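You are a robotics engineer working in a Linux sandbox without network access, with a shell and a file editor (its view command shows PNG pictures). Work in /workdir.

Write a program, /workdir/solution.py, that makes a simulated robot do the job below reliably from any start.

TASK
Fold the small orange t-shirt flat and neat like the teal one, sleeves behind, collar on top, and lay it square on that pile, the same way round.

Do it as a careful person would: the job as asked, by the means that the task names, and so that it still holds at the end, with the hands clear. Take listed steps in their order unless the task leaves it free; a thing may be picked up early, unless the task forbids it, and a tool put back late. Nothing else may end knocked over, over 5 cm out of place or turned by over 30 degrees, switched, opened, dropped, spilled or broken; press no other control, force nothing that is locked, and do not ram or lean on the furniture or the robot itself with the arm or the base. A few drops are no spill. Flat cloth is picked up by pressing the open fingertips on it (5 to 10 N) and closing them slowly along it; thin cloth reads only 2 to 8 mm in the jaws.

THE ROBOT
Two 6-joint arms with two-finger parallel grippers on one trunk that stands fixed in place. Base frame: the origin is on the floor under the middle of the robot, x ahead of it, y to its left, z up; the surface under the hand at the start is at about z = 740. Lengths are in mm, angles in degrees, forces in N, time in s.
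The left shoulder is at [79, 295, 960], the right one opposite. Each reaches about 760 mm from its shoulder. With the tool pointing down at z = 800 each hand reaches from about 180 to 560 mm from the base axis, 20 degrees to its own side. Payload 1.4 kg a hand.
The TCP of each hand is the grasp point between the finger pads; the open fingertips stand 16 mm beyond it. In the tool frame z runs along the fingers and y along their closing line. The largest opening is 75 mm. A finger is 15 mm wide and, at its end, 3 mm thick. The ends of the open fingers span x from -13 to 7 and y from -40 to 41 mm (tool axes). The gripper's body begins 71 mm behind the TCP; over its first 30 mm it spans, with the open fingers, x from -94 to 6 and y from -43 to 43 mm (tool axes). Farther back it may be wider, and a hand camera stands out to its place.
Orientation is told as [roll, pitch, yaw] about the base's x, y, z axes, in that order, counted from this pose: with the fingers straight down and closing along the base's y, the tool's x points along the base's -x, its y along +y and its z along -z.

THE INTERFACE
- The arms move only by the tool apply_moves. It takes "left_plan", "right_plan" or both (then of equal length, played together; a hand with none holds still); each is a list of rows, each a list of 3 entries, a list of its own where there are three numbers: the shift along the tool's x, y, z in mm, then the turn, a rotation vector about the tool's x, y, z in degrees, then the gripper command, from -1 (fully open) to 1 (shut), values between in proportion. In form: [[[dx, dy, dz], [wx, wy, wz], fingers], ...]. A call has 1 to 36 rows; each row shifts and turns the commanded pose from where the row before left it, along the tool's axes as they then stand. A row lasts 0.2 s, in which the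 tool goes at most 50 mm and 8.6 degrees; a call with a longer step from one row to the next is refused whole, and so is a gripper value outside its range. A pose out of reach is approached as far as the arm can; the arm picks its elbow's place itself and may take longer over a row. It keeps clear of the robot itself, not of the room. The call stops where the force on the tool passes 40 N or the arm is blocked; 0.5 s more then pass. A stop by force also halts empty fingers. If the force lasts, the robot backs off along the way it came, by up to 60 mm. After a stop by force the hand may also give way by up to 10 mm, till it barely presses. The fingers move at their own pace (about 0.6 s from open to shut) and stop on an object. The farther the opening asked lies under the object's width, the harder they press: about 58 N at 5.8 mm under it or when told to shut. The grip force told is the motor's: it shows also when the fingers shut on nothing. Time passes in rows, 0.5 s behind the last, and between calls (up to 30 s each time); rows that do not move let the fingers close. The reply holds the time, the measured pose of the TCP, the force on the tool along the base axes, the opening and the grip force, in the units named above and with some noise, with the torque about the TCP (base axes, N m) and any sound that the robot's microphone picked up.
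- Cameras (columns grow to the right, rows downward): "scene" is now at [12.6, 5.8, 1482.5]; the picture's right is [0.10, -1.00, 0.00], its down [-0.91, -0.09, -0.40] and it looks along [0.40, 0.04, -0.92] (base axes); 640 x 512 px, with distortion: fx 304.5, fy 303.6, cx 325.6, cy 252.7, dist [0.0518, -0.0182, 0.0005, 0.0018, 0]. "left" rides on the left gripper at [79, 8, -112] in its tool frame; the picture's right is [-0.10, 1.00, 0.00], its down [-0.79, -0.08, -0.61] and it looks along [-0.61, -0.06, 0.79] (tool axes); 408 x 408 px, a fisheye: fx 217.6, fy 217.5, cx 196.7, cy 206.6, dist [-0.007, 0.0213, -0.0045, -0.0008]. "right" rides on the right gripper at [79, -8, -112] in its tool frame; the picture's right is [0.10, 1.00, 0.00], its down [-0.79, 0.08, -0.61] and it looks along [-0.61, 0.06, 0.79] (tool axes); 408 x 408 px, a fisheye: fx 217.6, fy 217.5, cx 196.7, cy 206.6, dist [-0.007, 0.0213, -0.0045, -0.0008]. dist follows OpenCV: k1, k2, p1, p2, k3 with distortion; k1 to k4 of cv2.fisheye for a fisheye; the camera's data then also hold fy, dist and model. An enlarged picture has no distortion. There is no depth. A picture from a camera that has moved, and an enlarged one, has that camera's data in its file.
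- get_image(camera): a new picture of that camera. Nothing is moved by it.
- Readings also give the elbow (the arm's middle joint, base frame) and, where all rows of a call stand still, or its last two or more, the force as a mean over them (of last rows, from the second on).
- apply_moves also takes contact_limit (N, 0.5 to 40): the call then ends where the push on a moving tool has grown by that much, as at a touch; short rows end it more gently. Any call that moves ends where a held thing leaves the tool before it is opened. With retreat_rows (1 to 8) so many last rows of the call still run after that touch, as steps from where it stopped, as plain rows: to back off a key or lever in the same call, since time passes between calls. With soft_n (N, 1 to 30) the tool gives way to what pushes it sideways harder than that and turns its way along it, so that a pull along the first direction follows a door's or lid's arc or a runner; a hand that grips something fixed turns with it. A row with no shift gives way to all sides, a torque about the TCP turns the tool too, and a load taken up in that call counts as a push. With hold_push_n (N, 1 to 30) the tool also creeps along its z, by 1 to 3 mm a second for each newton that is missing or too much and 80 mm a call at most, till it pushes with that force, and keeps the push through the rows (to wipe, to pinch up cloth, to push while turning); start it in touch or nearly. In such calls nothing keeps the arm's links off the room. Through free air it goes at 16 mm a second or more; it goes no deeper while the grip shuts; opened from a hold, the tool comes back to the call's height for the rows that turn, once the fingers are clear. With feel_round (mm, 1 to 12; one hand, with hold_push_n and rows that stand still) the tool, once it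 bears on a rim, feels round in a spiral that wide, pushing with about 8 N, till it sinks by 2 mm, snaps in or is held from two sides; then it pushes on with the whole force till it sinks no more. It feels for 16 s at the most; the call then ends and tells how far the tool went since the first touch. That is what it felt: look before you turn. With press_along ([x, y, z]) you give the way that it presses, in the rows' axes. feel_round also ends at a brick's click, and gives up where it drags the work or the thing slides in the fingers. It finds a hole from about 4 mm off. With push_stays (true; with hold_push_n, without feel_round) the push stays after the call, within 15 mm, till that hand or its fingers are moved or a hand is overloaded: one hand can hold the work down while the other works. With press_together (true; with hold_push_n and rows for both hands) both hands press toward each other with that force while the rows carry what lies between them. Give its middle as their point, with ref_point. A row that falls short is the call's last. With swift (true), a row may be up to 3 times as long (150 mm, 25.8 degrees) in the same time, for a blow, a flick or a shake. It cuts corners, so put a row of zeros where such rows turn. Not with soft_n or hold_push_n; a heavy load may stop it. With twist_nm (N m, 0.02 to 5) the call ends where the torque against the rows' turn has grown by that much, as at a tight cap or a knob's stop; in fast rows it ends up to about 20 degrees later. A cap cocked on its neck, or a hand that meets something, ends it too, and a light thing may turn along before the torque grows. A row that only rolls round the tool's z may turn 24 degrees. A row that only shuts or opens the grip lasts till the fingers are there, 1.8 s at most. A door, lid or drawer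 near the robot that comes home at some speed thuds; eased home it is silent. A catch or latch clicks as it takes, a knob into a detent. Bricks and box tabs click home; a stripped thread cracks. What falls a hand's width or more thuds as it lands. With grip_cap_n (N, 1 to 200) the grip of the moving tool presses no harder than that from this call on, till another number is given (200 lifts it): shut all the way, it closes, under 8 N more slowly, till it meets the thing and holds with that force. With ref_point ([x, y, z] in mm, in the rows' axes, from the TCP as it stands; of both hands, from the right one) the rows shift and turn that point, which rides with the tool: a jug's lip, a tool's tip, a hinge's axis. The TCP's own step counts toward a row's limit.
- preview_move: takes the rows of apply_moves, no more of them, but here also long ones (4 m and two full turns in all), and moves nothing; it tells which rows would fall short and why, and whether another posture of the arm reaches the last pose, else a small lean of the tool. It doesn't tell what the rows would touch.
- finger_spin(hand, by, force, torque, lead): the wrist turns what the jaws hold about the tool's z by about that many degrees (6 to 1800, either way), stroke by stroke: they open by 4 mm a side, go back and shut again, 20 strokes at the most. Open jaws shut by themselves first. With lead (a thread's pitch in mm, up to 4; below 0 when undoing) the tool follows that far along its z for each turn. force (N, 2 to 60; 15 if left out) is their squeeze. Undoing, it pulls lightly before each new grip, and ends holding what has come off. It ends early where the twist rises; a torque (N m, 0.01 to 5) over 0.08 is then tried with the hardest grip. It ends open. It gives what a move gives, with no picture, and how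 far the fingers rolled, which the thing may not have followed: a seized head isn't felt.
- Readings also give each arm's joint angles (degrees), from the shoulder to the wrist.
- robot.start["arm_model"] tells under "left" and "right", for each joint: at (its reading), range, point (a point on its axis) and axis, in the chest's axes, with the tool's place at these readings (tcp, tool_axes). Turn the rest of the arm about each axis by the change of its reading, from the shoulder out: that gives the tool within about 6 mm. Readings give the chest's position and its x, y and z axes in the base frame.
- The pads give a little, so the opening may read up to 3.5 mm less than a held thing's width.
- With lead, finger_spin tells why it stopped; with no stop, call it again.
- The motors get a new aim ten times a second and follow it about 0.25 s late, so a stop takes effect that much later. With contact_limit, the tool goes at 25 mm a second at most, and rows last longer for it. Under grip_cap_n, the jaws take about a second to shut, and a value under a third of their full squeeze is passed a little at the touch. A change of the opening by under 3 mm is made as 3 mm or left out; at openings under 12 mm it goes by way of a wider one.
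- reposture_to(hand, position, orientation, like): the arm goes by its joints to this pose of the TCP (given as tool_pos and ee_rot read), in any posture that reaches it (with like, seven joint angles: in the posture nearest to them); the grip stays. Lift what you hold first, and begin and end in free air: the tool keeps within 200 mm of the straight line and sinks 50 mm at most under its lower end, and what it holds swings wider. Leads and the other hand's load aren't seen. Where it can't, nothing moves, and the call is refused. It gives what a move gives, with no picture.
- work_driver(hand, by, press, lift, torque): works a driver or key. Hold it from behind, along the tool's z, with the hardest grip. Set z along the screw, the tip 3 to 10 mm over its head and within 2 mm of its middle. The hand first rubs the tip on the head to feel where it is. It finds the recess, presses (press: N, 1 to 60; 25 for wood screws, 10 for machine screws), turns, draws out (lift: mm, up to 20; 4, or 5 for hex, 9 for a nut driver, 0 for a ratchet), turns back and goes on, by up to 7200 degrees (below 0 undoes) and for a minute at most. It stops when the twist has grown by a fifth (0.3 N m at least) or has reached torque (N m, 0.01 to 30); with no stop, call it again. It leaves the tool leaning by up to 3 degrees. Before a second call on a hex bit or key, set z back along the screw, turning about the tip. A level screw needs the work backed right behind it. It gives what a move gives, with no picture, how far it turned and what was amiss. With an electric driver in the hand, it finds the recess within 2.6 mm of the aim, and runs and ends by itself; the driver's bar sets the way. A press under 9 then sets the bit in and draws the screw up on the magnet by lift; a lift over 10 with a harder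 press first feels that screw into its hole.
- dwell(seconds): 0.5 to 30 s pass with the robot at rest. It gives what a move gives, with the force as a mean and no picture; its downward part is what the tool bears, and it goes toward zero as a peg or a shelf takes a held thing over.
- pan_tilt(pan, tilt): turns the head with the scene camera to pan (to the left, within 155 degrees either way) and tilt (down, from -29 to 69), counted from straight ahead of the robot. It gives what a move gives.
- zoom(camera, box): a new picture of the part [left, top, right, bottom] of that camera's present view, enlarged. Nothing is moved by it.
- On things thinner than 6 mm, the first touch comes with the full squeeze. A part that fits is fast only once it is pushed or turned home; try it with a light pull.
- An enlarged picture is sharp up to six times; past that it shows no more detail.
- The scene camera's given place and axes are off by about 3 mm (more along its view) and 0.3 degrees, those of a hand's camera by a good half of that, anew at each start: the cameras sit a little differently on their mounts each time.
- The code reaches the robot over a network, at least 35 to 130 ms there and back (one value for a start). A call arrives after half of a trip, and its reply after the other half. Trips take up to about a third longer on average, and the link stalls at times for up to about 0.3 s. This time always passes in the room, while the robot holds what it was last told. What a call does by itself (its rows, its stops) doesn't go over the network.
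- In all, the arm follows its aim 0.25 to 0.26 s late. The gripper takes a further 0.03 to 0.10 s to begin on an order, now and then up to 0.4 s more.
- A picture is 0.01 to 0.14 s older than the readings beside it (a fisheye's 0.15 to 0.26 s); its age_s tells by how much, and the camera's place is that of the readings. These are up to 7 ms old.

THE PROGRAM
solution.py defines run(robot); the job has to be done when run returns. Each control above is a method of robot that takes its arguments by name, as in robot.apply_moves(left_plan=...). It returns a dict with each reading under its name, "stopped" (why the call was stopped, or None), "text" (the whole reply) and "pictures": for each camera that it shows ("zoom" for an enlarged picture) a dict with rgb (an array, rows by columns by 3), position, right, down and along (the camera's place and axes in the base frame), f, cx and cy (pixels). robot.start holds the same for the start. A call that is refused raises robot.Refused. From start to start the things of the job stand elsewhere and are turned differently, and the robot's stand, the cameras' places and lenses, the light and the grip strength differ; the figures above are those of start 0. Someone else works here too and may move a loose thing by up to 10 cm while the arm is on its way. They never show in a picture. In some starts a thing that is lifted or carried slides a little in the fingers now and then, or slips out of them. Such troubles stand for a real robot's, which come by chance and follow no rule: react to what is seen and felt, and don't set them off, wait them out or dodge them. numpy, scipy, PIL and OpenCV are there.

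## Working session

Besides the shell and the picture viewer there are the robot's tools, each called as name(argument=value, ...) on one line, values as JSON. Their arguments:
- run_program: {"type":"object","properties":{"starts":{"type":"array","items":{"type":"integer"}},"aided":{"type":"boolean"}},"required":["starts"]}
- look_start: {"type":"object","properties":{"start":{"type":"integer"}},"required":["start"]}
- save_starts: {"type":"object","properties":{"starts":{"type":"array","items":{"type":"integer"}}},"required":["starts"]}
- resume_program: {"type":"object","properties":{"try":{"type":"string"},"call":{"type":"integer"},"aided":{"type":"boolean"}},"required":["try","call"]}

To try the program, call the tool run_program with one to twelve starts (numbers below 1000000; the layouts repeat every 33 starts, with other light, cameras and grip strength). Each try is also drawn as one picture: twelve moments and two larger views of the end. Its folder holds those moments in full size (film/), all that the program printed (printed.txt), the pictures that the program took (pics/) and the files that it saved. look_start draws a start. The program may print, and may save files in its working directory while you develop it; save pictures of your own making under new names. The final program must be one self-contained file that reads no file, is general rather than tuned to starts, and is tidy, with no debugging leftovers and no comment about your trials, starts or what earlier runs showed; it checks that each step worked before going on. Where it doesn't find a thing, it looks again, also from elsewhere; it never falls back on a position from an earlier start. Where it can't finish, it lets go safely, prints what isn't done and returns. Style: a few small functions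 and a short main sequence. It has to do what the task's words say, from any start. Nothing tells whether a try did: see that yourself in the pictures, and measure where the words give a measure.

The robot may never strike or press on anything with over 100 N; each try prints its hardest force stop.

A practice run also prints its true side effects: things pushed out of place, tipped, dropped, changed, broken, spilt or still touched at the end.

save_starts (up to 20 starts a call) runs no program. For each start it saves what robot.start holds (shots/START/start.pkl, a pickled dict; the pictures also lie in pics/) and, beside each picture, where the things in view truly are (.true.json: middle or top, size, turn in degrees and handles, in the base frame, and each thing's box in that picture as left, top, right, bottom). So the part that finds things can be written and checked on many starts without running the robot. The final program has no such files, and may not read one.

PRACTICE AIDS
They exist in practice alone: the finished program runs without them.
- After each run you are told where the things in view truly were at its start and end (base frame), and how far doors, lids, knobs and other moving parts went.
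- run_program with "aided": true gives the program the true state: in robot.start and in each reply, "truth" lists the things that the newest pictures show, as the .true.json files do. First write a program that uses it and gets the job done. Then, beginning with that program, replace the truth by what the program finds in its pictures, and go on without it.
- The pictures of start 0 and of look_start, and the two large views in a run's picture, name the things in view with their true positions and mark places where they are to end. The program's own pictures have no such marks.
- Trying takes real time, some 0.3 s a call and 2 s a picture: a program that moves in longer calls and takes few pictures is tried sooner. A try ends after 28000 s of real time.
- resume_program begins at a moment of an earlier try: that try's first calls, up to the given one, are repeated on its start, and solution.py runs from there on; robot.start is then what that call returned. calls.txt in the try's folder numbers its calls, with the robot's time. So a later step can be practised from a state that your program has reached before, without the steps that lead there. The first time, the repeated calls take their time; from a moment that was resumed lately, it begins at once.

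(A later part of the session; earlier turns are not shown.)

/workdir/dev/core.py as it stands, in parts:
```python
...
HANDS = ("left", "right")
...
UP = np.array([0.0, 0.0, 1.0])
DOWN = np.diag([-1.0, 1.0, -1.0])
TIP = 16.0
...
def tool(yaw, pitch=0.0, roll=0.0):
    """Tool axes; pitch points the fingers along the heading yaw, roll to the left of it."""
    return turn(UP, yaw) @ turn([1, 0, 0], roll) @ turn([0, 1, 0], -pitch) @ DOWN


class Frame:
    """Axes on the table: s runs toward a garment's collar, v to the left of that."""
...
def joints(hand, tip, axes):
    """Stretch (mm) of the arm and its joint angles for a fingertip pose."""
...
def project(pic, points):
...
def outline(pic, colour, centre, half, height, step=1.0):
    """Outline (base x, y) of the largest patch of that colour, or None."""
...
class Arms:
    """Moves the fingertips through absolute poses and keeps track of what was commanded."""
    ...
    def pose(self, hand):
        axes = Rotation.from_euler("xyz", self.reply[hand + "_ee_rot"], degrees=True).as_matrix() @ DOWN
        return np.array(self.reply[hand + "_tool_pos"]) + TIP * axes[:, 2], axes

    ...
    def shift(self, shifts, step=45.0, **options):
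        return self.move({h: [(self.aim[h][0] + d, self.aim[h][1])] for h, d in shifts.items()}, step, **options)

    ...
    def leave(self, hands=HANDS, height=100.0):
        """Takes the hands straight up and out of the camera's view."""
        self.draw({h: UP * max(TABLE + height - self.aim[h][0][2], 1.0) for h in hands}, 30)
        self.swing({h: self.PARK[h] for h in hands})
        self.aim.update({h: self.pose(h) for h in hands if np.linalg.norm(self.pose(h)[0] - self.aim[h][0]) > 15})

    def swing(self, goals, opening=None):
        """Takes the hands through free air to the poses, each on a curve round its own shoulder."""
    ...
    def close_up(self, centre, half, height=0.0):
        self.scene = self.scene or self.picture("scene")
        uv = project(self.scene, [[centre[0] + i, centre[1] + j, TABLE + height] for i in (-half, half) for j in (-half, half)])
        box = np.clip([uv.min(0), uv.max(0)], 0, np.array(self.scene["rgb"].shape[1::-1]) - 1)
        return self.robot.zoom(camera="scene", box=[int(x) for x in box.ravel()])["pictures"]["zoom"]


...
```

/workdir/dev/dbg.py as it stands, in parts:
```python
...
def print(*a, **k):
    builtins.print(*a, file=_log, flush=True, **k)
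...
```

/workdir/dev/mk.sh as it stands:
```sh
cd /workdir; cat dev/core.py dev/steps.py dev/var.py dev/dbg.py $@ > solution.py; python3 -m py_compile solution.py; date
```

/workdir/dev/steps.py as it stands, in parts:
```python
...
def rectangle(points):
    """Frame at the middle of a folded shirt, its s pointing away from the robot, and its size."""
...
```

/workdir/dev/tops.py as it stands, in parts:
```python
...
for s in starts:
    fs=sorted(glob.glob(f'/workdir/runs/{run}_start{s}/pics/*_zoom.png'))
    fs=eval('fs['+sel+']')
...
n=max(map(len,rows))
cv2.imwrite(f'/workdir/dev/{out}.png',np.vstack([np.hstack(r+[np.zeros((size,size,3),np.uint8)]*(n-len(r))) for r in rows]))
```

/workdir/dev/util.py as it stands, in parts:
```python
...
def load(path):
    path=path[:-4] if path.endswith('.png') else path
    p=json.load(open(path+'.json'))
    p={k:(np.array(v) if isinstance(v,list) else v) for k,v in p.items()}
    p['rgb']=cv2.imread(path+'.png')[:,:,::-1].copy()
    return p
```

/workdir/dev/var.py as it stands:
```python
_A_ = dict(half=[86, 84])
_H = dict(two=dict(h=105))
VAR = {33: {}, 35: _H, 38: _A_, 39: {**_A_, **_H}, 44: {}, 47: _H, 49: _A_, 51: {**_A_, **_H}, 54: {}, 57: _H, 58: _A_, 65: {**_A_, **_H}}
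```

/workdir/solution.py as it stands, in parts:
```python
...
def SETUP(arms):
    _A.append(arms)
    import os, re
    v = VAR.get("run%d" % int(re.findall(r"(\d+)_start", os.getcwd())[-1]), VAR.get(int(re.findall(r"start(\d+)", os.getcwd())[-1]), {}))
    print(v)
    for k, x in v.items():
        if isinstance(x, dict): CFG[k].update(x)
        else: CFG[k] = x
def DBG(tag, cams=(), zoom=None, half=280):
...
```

View /workdir/dev/t.png

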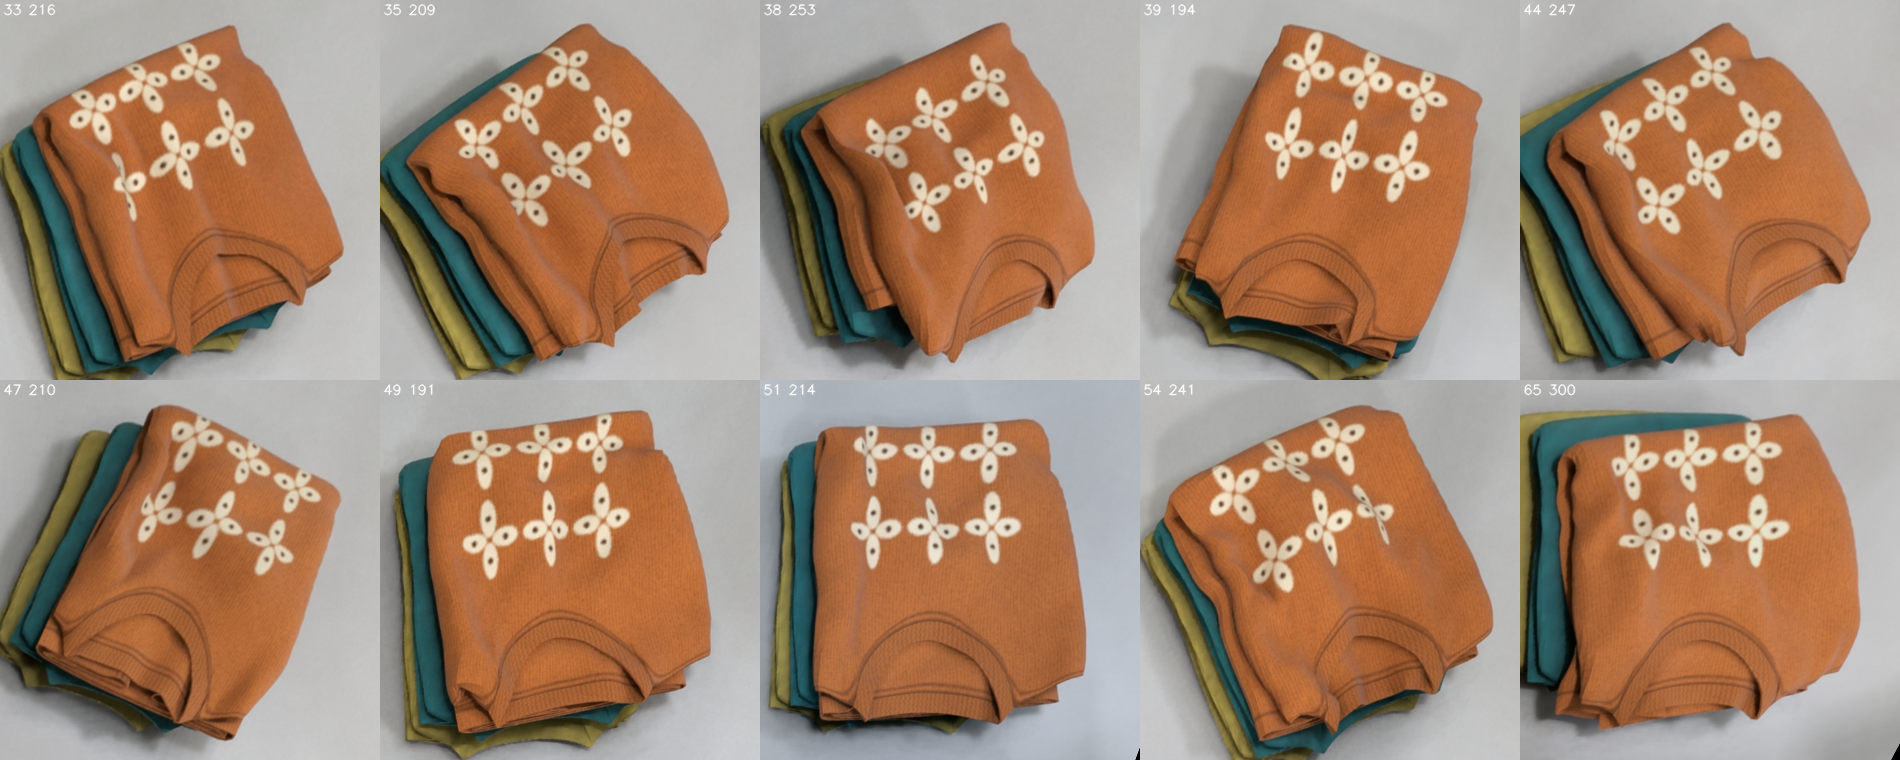

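View /workdir/runs/043_start33/film.png

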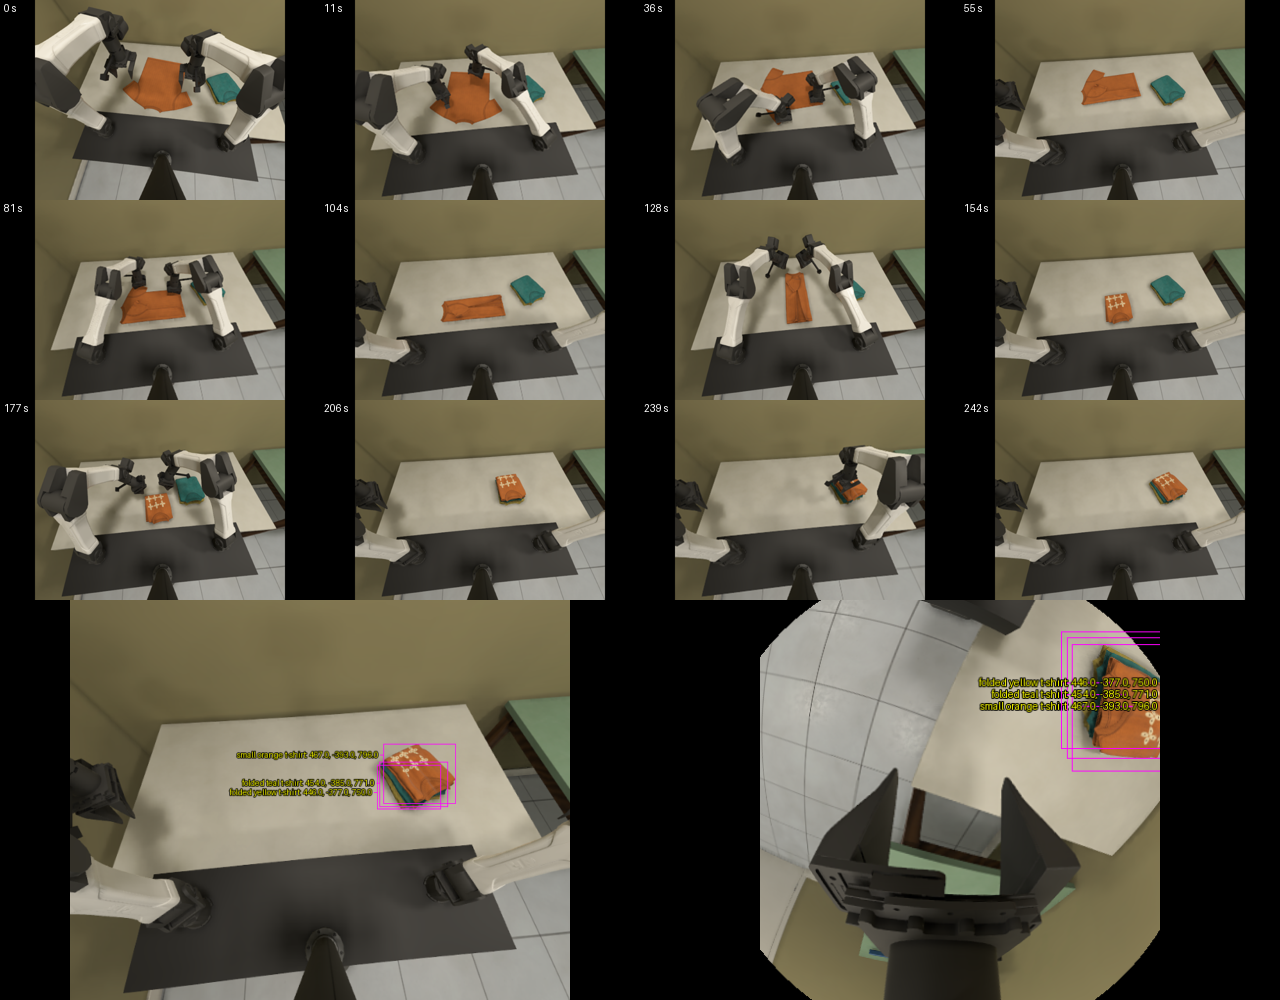

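```bash
cd /workdir; python3 - <<'E'
import json,numpy as np
P=json.load(open('dev/piles_all.json'))
for s,x,y,h in sorted(P,key=lambda p:p[1]):
    W=np.array([np.clip(x,455,525),-245]); d=np.array([x,y])-W
    print(s,round(x),round(y),round(h),'| dir',round(np.degrees(np.arctan2(d[1],d[0]))),'dist',round(np.hypot(*d)),'slant vs side normal',round(np.degrees(np.arctan2(d[1],d[0]))-(h-90)), 'r',round(np.hypot(x-60,y+300)))
E
ls runs | sed 's/_start.*//' | uniq -c | tr '\n' ' '; ls dev; tail -40 runs/043_start35/calls.txt | cut -c1-160; ls runs/043_start35/pics | tail -30
```

```text
32 307 -510 -3 | dir -119 dist 304 slant vs side normal -26 r 324
13 311 -457 5 | dir -124 dist 256 slant vs side normal -39 r 296
28 328 -395 -13 | dir -130 dist 197 slant vs side normal -27 r 284
11 333 -455 19 | dir -120 dist 243 slant vs side normal -49 r 314
27 335 -469 22 | dir -118 dist 254 slant vs side normal -50 r 323
18 355 -295 -12 | dir -153 dist 112 slant vs side normal -51 r 295
19 355 -374 25 | dir -128 dist 163 slant vs side normal -63 r 304
22 359 -361 -18 | dir -130 dist 151 slant vs side normal -22 r 305
23 359 -329 2 | dir -139 dist 128 slant vs side normal -51 r 300
1 364 -412 7 | dir -119 dist 190 slant vs side normal -36 r 324
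9 367 -294 -6 | dir -151 dist 101 slant vs side normal -55 r 307
17 371 -511 -11 | dir -108 dist 279 slant vs side normal -7 r 376
3 383 -424 25 | dir -112 dist 193 slant vs side normal -47 r 346
4 392 -375 1 | dir -116 dist 144 slant vs side normal -27 r 340
8 410 -393 19 | dir -107 dist 155 slant vs side normal -36 r 362
31 410 -361 -20 | dir -111 dist 124 slant vs side normal -1 r 355
7 415 -405 10 | dir -104 dist 165 slant vs side normal -24 r 370
5 420 -565 20 | dir -96 dist 322 slant vs side normal -26 r 447
24 428 -560 -5 | dir -95 dist 316 slant vs side normal 0 r 451
2 430 -476 31 | dir -96 dist 232 slant vs side normal -37 r 410
12 430 -481 29 | dir -96 dist 237 slant vs side normal -35 r 412
29 431 -339 9 | dir -104 dist 97 slant vs side normal -23 r 373
16 436 -288 11 | dir -114 dist 47 slant vs side normal -35 r 376
30 436 -395 31 | dir -97 dist 151 slant vs side normal -38 r 388
6 442 -287 -29 | dir -107 dist 44 slant vs side normal 12 r 382
14 444 -491 -23 | dir -93 dist 246 slant vs side normal 20 r 429
21 444 -333 32 | dir -97 dist 89 slant vs side normal -39 r 385
0 449 -390 24 | dir -92 dist 145 slant vs side normal -26 r 399
26 454 -433 2 | dir -90 dist 188 slant vs side normal -2 r 416
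20 469 -318 1 | dir -90 dist 73 slant vs side normal -1 r 409
10 470 -477 13 | dir -90 dist 232 slant vs side normal -13 r 447
15 552 -340 11 | dir -74 dist 99 slant vs side normal 5 r 494
25 558 -482 20 | dir -82 dist 239 slant vs side normal -12 r 530
      1 002       1 004       3 005       6 006       8 007       6 008       9 009      10 010      10 011       1 012       1 013       1 014       1 015       1 016       1 017       1 018       1 019       1 020       1 021       1 022       1 023       1 024       1 025       1 026       1 027       1 028       1 029       1 030      12 031       1 032       1 033       1 034       1 035       1 036       1 037       1 038      12 039      12 040       8 041       6 042      12 043 a.png
b.png
cmp.py
core.py
core_039.py
dbg.py
e1.py
e2.py
e3.py
e4.py
exp.py
exp_collar.py
exp_drag.py
exp_fold.py
exp_push.py
exp_t1.py
exp_tow.py
exp_two.py
keys.py
lib0.py
lib1.py
lib2.py
log.py
log.txt
m1.py
mk.sh
mont.py
ov.py
ov0.png
ov1.png
ov2.png
piles.json
piles_all.json
res.py
sel.py
show.py
steps.py
steps_039.py
steps_old.py
steps_tow.py
t.png
t1.py
t2.py
t3.py
t4.py
t5.py
t6.py
t7.py
t8.py
tops.py
tv.png
tv.py
util.py
var.py
143 189.1 s apply_moves
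144 189.9 s apply_moves
145 190.0 s get_image
146 190.1 s get_image
147 192.6 s apply_moves
148 193.3 s apply_moves
149 195.4 s apply_moves
150 198.9 s apply_moves
151 199.0 s zoom
152 202.7 s apply_moves
153 203.7 s apply_moves
154 205.2 s apply_moves
155 206.6 s apply_moves
156 212.0 s apply_moves
157 212.1 s get_image
158 212.2 s zoom
159 212.3 s get_image
160 212.5 s zoom
161 216.7 s apply_moves
162 216.8 s get_image
163 218.0 s apply_moves
164 218.1 s get_image
165 224.5 s apply_moves
166 224.6 s get_image
167 225.8 s apply_moves
168 227.4 s apply_moves
169 231.2 s apply_moves
170 231.3 s get_image
171 231.4 s zoom
172 235.2 s apply_moves
173 235.3 s get_image
174 236.5 s apply_moves
175 236.6 s get_image
176 248.4 s apply_moves
177 248.5 s get_image
178 249.7 s apply_moves
179 251.2 s apply_moves
180 253.5 s apply_moves
181 253.6 s get_image
182 253.7 s zoom
175_zoom.json
175_zoom.png
182_scene.json
182_scene.png
183_zoom.json
183_zoom.png
184_scene.json
184_scene.png
185_zoom.json
185_zoom.png
187_scene.json
187_scene.png
189_right.json
189_right.png
191_right.json
191_right.png
196_scene.json
196_scene.png
197_zoom.json
197_zoom.png
199_scene.json
199_scene.png
201_right.json
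201_right.png
204_right.json
204_right.png
208_scene.json
208_scene.png
209_zoom.json
209_zoom.png
```

```bash
cd /workdir; ls runs/043_start35/film runs/043_start44/film runs/043_start54/film runs/043_start47/film| tr '\n' ' '; python3 - <<'E'
import cv2,numpy as np,glob
rows=[]
for s in (35,44):
    fs=sorted(glob.glob(f'runs/043_start{s}/pics/*.png'))
    z=[f for f in fs if 'zoom' in f][-3:]
    r=[f for f in fs if 'right' in f][-4:]
    ims=[z[0],r[0],r[1],z[1],r[2],r[3],z[2]]
    rows.append(np.hstack([cv2.resize(cv2.imread(f),(280,280)) for f in ims]))
cv2.imwrite('dev/t.png',np.vstack(rows))
E
head -30 dev/exp_drag.py dev/exp_tow.py | cut -c1-170
```

```text
runs/043_start35/film: 00_0s.png 01_19s.png 02_32s.png 03_59s.png 04_82s.png 05_105s.png 06_130s.png 07_155s.png 08_183s.png 09_231s.png 10_235s.png 11_254s.png  runs/043_start44/film: 00_0s.png 01_18s.png 02_55s.png 03_80s.png 04_110s.png 05_154s.png 06_184s.png 07_228s.png 08_247s.png 09_265s.png 10_290s.png 11_308s.png  runs/043_start47/film: 00_0s.png 01_25s.png 02_36s.png 03_63s.png 04_75s.png 05_104s.png 06_124s.png 07_155s.png 08_173s.png 09_223s.png 10_236s.png 11_256s.png  runs/043_start54/film: 00_0s.png 01_19s.png 02_36s.png 03_62s.png 04_85s.png 05_103s.png 06_136s.png 07_164s.png 08_197s.png 09_234s.png 10_249s.png 11_266s.png ==> dev/exp_drag.py <==

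import os
RUN = int(re.findall(r"(\d+)_start", os.getcwd())[-1])

def scoop2(arms, hand, spot, towards, depth, hold=None, tilt=50, opening=55):
    d = unit(towards)
    options = [(tool(towards - 90, 0, tilt), 1), (tool(towards + 90, 0, -tilt), -1)]
    axes, k = max(options, key=lambda o: margin(hand, spot, o[0]))
    lower = lambda a, z: spot + a * d + z * UP + k * (opening / 2 + 3) * axes[:, 1] + 3 * axes[:, 0]
    other = HANDS[hand == "left"]
    if hold is not None:
        o = tool(heading(hold - SHOULDER[other]), 10)
        arms.approach({other: (hold, o)}, 0, 40)
        arms.move({other: [(hold + 2 * UP, lean(other, hold, o))]}, step=8)
    arms.approach({hand: (lower(-22, 0), axes)}, opening, 15)
    arms.move({hand: [(lower(-22, -12), axes)]}, step=8)
    floor = arms.pose(hand)[0][2] - lower(0, 0)[2]
    DBG("down %.0f" % floor)
    lift = np.zeros(3)
    for a in (-22, -10, 2, depth / 2 + 1, depth):
        goal = lower(a, floor + 6)
        arms.move({hand: [(goal + lift, axes)]}, step=8)
        lift += 0.6 * (goal - arms.pose(hand)[0]) * UP
        DBG("in %.0f" % a)
    DBG("under", cams=[hand])
    arms.grip([hand], 0)
    DBG("shut", cams=[hand])
    if hold is not None:
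        arms.rise([other]); arms.park([other])
    return axes, k

==> dev/exp_tow.py <==

import os
RUN = int(re.findall(r"(\d+)_start", os.getcwd())[-1])

def scoop2(arms, hand, spot, towards, depth, hold=None, tilt=50, opening=55):
    d = unit(towards)
    options = [(tool(towards - 90, 0, tilt), 1), (tool(towards + 90, 0, -tilt), -1)]
    axes, k = max(options, key=lambda o: margin(hand, spot, o[0]))
    lower = lambda a, z: spot + a * d + z * UP + k * (opening / 2 + 3) * axes[:, 1] + 3 * axes[:, 0]
    other = HANDS[hand == "left"]
    if hold is not None:
        o = tool(heading(hold - SHOULDER[other]), 10)
        arms.approach({other: (hold, o)}, 0, 40)
        arms.move({other: [(hold + 2 * UP, lean(other, hold, o))]}, step=8)
    arms.approach({hand: (lower(-22, 0), axes)}, opening, 15)
    arms.move({hand: [(lower(-22, -12), axes)]}, step=8)
    floor = arms.pose(hand)[0][2] - lower(0, 0)[2]
    DBG("down %.0f" % floor)
    lift = np.zeros(3)
    for a in (-22, -10, 2, depth / 2 + 1, depth):
        goal = lower(a, floor + 6)
        arms.move({hand: [(goal + lift, axes)]}, step=8)
        lift += 0.6 * (goal - arms.pose(hand)[0]) * UP
        DBG("in %.0f" % a)
    DBG("under", cams=[hand])
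    arms.grip([hand], 0)
    DBG("shut", cams=[hand])
    if hold is not None:
        arms.rise([other]); arms.park([other])
    return axes, k
```

View /workdir/dev/t.png

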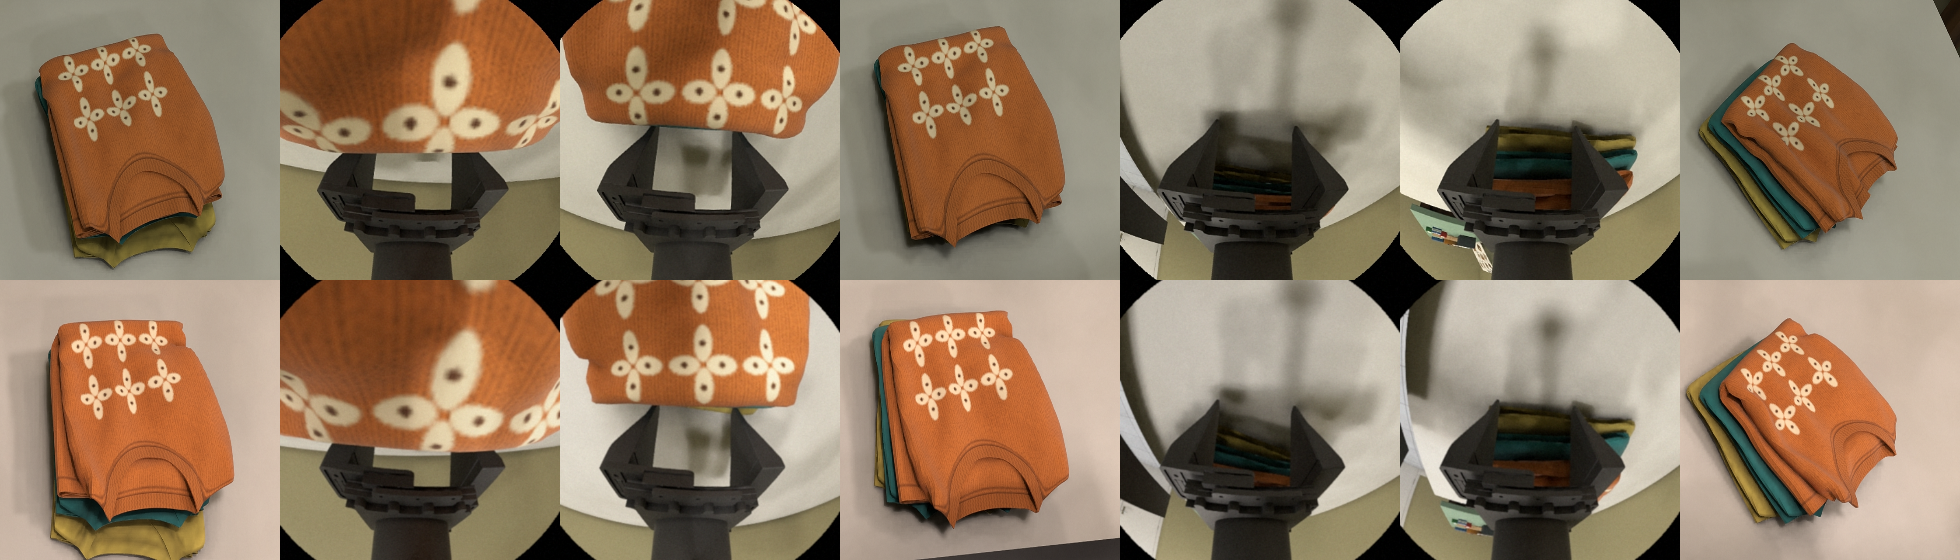

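```bash
cd /workdir; cat > dev/exp.py <<'E'

def run(robot):
    arms = Arms(robot)
    SETUP(arms)
    robot.pan_tilt(pan=-5, tilt=62)
    arms.leave(height=220)
    for h in HANDS: print("park", h, (arms.pose(h)[0] - arms.aim[h][0]).round(1))
    tip = np.array([420.0, -60, 900])
    axes = tool(0, 0, 80)
    print(joints("right", tip, axes))
    arms.swing({"right": (tip, axes)})
    DBG("side")
    p = arms.close_up(tip + [0, -60, 0], 110, 160)
    import pickle; pickle.dump((p, arms.pose("right")), open("side.pkl", "wb"))
    arms.leave()
    for h in HANDS: print("park", h, (arms.pose(h)[0] - arms.aim[h][0]).round(1))
    for h in HANDS:
        p, axes = arms.PARK[h]
        r = robot.reposture_to(hand=h, position=(p - TIP * axes[:, 2]).tolist(), orientation=Rotation.from_matrix(axes @ DOWN).as_euler("xyz", degrees=True).tolist())
        arms.reply = r
        print(r["text"])
        print("repostured", h, (arms.pose(h)[0] - p).round(1))
    arms.shift({h: UP * 1.0 for h in HANDS})
    for h in HANDS: print("park", h, (arms.pose(h)[0] - arms.aim[h][0]).round(1))
    # a stop by the other arm
    arms.swing({"left": (np.array([420.0, 80, 860]), tool(-30)), "right": (np.array([420.0, -200, 860]), tool(30))})
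    DBG("near")
    arms.shift({"right": np.array([0, 280.0, 0])})
    print(arms.reply["text"])
    DBG("met")
    arms.shift({"right": np.array([0, -100.0, 0])})
    DBG("back")
    arms.leave()
    for h in HANDS: print("park", h, (arms.pose(h)[0] - arms.PARK[h][0]).round(1))
    for h in HANDS:
        p, axes = arms.PARK[h]
        arms.reply = robot.reposture_to(hand=h, position=(p - TIP * axes[:, 2]).tolist(), orientation=Rotation.from_matrix(axes @ DOWN).as_euler("xyz", degrees=True).tolist())
        print("repostured", h, (arms.pose(h)[0] - p).round(1))
        arms.aim[h] = arms.PARK[h]
    arms.shift({h: UP * 1.0 for h in HANDS})
    for h in HANDS: print("park", h, (arms.pose(h)[0] - arms.aim[h][0]).round(1))
E
cp solution.py dev/solution_043.py; cp dev/steps.py dev/steps_043.py; cp dev/core.py dev/core_043.py; bash dev/mk.sh dev/exp.py
```

```text
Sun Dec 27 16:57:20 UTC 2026
```

run_program(starts=[0])

```text
start 0: the program ran to its end; ended at 30 s after 19 calls; force stops 0; side effects: none; picture: runs/044_start0/film.png
truly, at the start (base frame, mm): small orange t-shirt middle [445.0, 68.0, 742.0], its own corners (two of the hem, then the upper outer ends) [[697.0, 201.0, 742.0], [652.0, -129.0, 742.0], [297.0, -167.0, 743.0], [366.0, 333.0, 743.0]], the middle of its top edge [244.0, 95.0, 742.0], 100% lying open; folded teal t-shirt middle [449.0, -390.0, 771.0], turned 114.0 degrees; folded yellow t-shirt middle [436.0, -386.0, 750.0], turned 112.0 degrees
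truly, at the end (base frame, mm): small orange t-shirt middle [445.0, 68.0, 742.0], its own corners (two of the hem, then the upper outer ends) [[697.0, 201.0, 742.0], [652.0, -129.0, 742.0], [297.0, -167.0, 743.0], [366.0, 333.0, 743.0]], the middle of its top edge [244.0, 95.0, 742.0], 100% lying open; folded teal t-shirt middle [449.0, -390.0, 771.0], turned 114.0 degrees; folded yellow t-shirt middle [436.0, -386.0, 750.0], turned 112.0 degrees
```

```bash
cd /workdir; cat runs/044_start0/log.txt | cut -c1-250 | grep -v "^left_\|^right_\|^chest\|^head"; cd dev; python3 - <<'E'
import pickle,cv2,numpy as np
from core import *
p,(tip,R)=pickle.load(open('../runs/044_start0/side.pkl','rb'))
# rectify on the tool's x-z plane at the upper finger
for y in (38,):
    ys = y*np.sign(R[2,1])
    xs,zs=np.meshgrid(np.arange(-110,110,.25),np.arange(-160,30,.25))
    P=tip+xs[...,None]*R[:,0]+zs[...,None]*R[:,2]+ys*R[:,1]
    uv=project(p,P).astype(np.float32)
    im=cv2.remap(p['rgb'],uv[...,0],uv[...,1],cv2.INTER_LINEAR)[...,::-1].copy()
    im=(255*(im/255.)**0.6).astype(np.uint8)
    for x in range(-100,101,20): cv2.line(im,((x+110)*4,0),((x+110)*4,760),(0,255,0) if x else (0,0,255),1)
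    for z in range(-160,21,20): cv2.line(im,(0,(z+160)*4),(880,(z+160)*4),(0,255,0) if z else (0,0,255),1)
    cv2.imwrite('t.png',im)
E
```

```text
{}
park left [ 2.1  1.2 -1.4]
park right [-0.6  1.   0.8]
(np.float64(341.8127697968749), array([ 38.14870467, 110.92159543,  -9.05958952,  76.90030929,
       -40.73475982]))
side t=10/11 | r [424 -60 902] e[4 0 2] F[ 2 -1 -1] w75.0
park left [ 0.9  1.4 -1.4]
park right [ 1.8  0.1 -4.4]
t: 15.8
repostured left [ 0.8  1.4 -1.4]
t: 16.6
repostured right [ 1.4 -0.2 -4. ]
park left [ 0.9  1.2 -2.4]
park right [ 1.1  0.5 -4.9]
near t=21/24 | l [421  81 862] e[1 1 2] F[-3  3 -1] w75.0 | r [ 419 -199  860] e[-1  1  0] F[ 1  0 -1] w75.0
  !! margin right [420.  80. 860.] 567.0 [ 74.  14.  92.  -0. -15.]
  stopped: None ['right hand out of reach, approached as far as the arm can: row 3 (row 3: the arm would meet the other arm; short by 28.0 mm and 0.0 degrees)']
t: 22.2
right hand out of reach, approached as far as the arm can: row 3 (row 3: the arm would meet the other arm; short by 28.0 mm and 0.0 degrees)
right joints allow a turn about the tool's z of: [120.0, 0.0]
met t=22/26 | l [420  81 863] e[0 1 3] F[-2  0  0] w75.0 | r [ 420 -108  861] e[0 0 0] F[-3 -1  0] w75.0
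back t=23/27 | l [421  80 862] e[1 0 2] F[0 1 0] w75.0 | r [ 419 -206  856] e[ 0  1 -5] F[2 0 2] w75.0
park left [ 3.1  2.9 -2. ]
park right [-1.7  1.9 -2.4]
repostured left [ 1.9  1.6 -1.5]
repostured right [-1.   1.2 -0.3]
park left [ 1.9  0.9 -2.3]
park right [-1.2  0.8 -1. ]
```

View /workdir/dev/t.png

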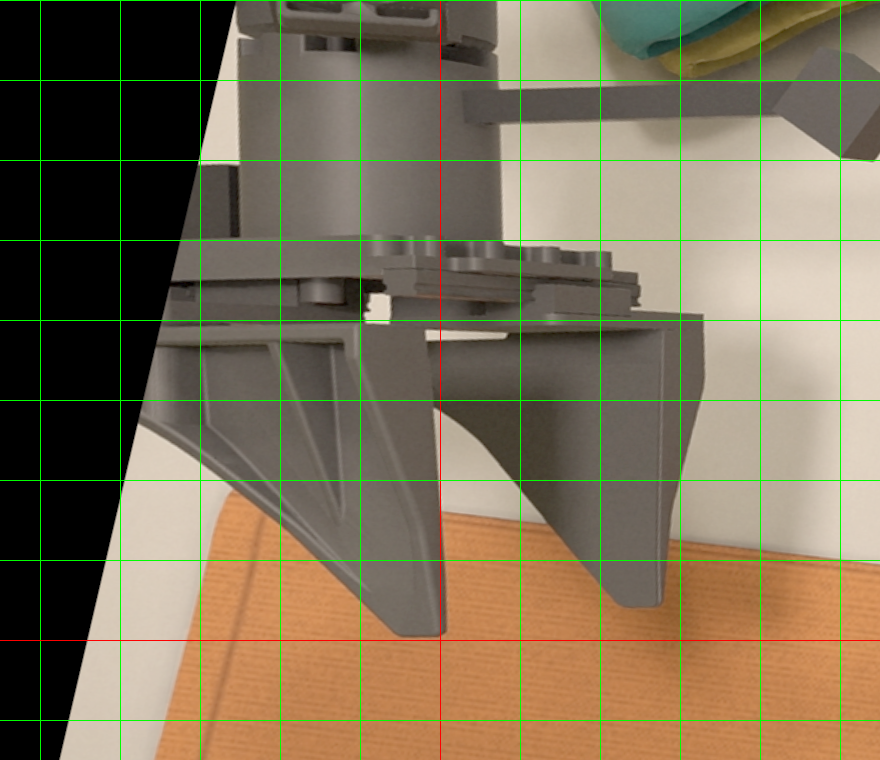

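```bash
cd /workdir/dev; cat cmp.py; cat util.py | head -30; cat > laid.py <<'E'
# usage: laid.py out run starts : packet before the carry, during the crossing, and as laid
from util import *
from core import *
import re
out,run=sys.argv[1],sys.argv[2]
size=int(sys.argv[4]) if len(sys.argv)>4 else 310
def view(f,h,tag):
    p=load(f)
    d=p['along']; d=d+p['right']*(p['rgb'].shape[1]/2-p['cx'])/p['f']+p['down']*(p['rgb'].shape[0]/2-p['cy'])/p['f']; c=p['position']+d*(740+h-p['position'][2])/d[2]
    o=outline(p,'orange',c,330,h,2.0)
    if o is None: return np.zeros((size,size,3),np.uint8)
    (cx,cy),_,a=cv2.minAreaRect(o.astype(np.float32)); a=(a+45)%90-45
    F=Frame((cx,cy),a); half=155
    g=np.linspace(half,-half,size); s,v=np.meshgrid(g,g,indexing='ij')
    P=F.origin+s[...,None]*F.s+v[...,None]*F.v+h*UP
    uv=project(p,P).astype(np.float32)
    im=cv2.remap(p['rgb'],uv[...,0],uv[...,1],cv2.INTER_LINEAR)[...,::-1].copy()
    k=size/2/half
    cv2.rectangle(im,(int(size/2-94.5*k),int(size/2-114.5*k)),(int(size/2+94.5*k),int(size/2+114.5*k)),(255,0,0),1)
    cv2.putText(im,tag,(3,14),0,0.45,(0,0,0),1,cv2.LINE_AA)
    return im
tiles=[]
for s in sys.argv[3].split(','):
    fs=sorted(glob.glob(f'/workdir/runs/{run}_start{s}/pics/*_zoom.png'))
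    info=[]
    for f in fs:
        p=load(f)
        o=outline(p,'orange',(430,-200),520,14,4.0)
        info.append(None if o is None else (o.mean(0),np.ptp(o,axis=0),cv2.contourArea(o.astype(np.float32))))
    pk=[i for i,x in enumerate(info) if x and x[1].max()<290 and abs(x[0][1])<70 and x[2]>30000]
    ld=[i for i,x in enumerate(info) if x and x[1].max()<360 and x[0][1]<-200 and x[2]>38000 and x[0][0]>330 and pk and i>pk[-1]+1]
    col=[view(fs[pk[-1]],14,s+' packet') if pk else None, view(fs[ld[0]],60,s+' laid') if ld else None, view(fs[-1],60,s+' end')]
    tiles.append(np.vstack([c if c is not None else np.zeros((size,size,3),np.uint8) for c in col]))
cv2.imwrite(f'/workdir/dev/{out}.png',np.hstack(tiles))
E
python3 laid.py a 043 33,35,44,47,54 380; python3 laid.py b 043 38,39,49,51,65 380
```

```text
# usage: cmp.py out file:height:angle ... : rectified views with a 20 mm grid, turned so that s is up
import sys
from util import *
from core import *
ims=[]
for a in sys.argv[2:]:
    f,h,ang=a.split(':'); h=float(h); ang=float(ang)
    f=glob.glob('/workdir/runs/'+f+'*.png')[0]
    p=load(f)
    d=p['along']+p['right']*(p['rgb'].shape[1]/2-p['cx'])/p['f']+p['down']*(p['rgb'].shape[0]/2-p['cy'])/p['f']; c=p['position']+d*(740+h-p['position'][2])/d[2]
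    im=top_view(p,c,200,h,0.7)[::-1,::-1,::-1].clip(0,255).astype(np.uint8).copy()
    n=im.shape[0]
    im=cv2.warpAffine(im,cv2.getRotationMatrix2D((n/2,n/2),-ang,1),(n,n))
    m=int(50/0.7); im=im[m:-m,m:-m].copy(); n=im.shape[0]
    for k in np.arange(-140,141,20):
        for j in np.arange(-140,141,20): cv2.circle(im,(int(n/2+k/0.7),int(n/2+j/0.7)),1,(255,0,0),-1)
    cv2.putText(im,a,(3,14),0,0.45,(0,0,0),1,cv2.LINE_AA); ims.append(im)
cols=4
ims+= [np.zeros_like(ims[0])]*(-len(ims)%cols)
cv2.imwrite(f'/workdir/dev/{sys.argv[1]}.png',np.vstack([np.hstack(ims[i:i+cols]) for i in range(0,len(ims),cols)]))
import sys,json,glob,os; sys.path.insert(0,'/workdir/dev')
import numpy as np, cv2
def load(path):
    path=path[:-4] if path.endswith('.png') else path
    p=json.load(open(path+'.json'))
    p={k:(np.array(v) if isinstance(v,list) else v) for k,v in p.items()}
    p['rgb']=cv2.imread(path+'.png')[:,:,::-1].copy()
    return p
```

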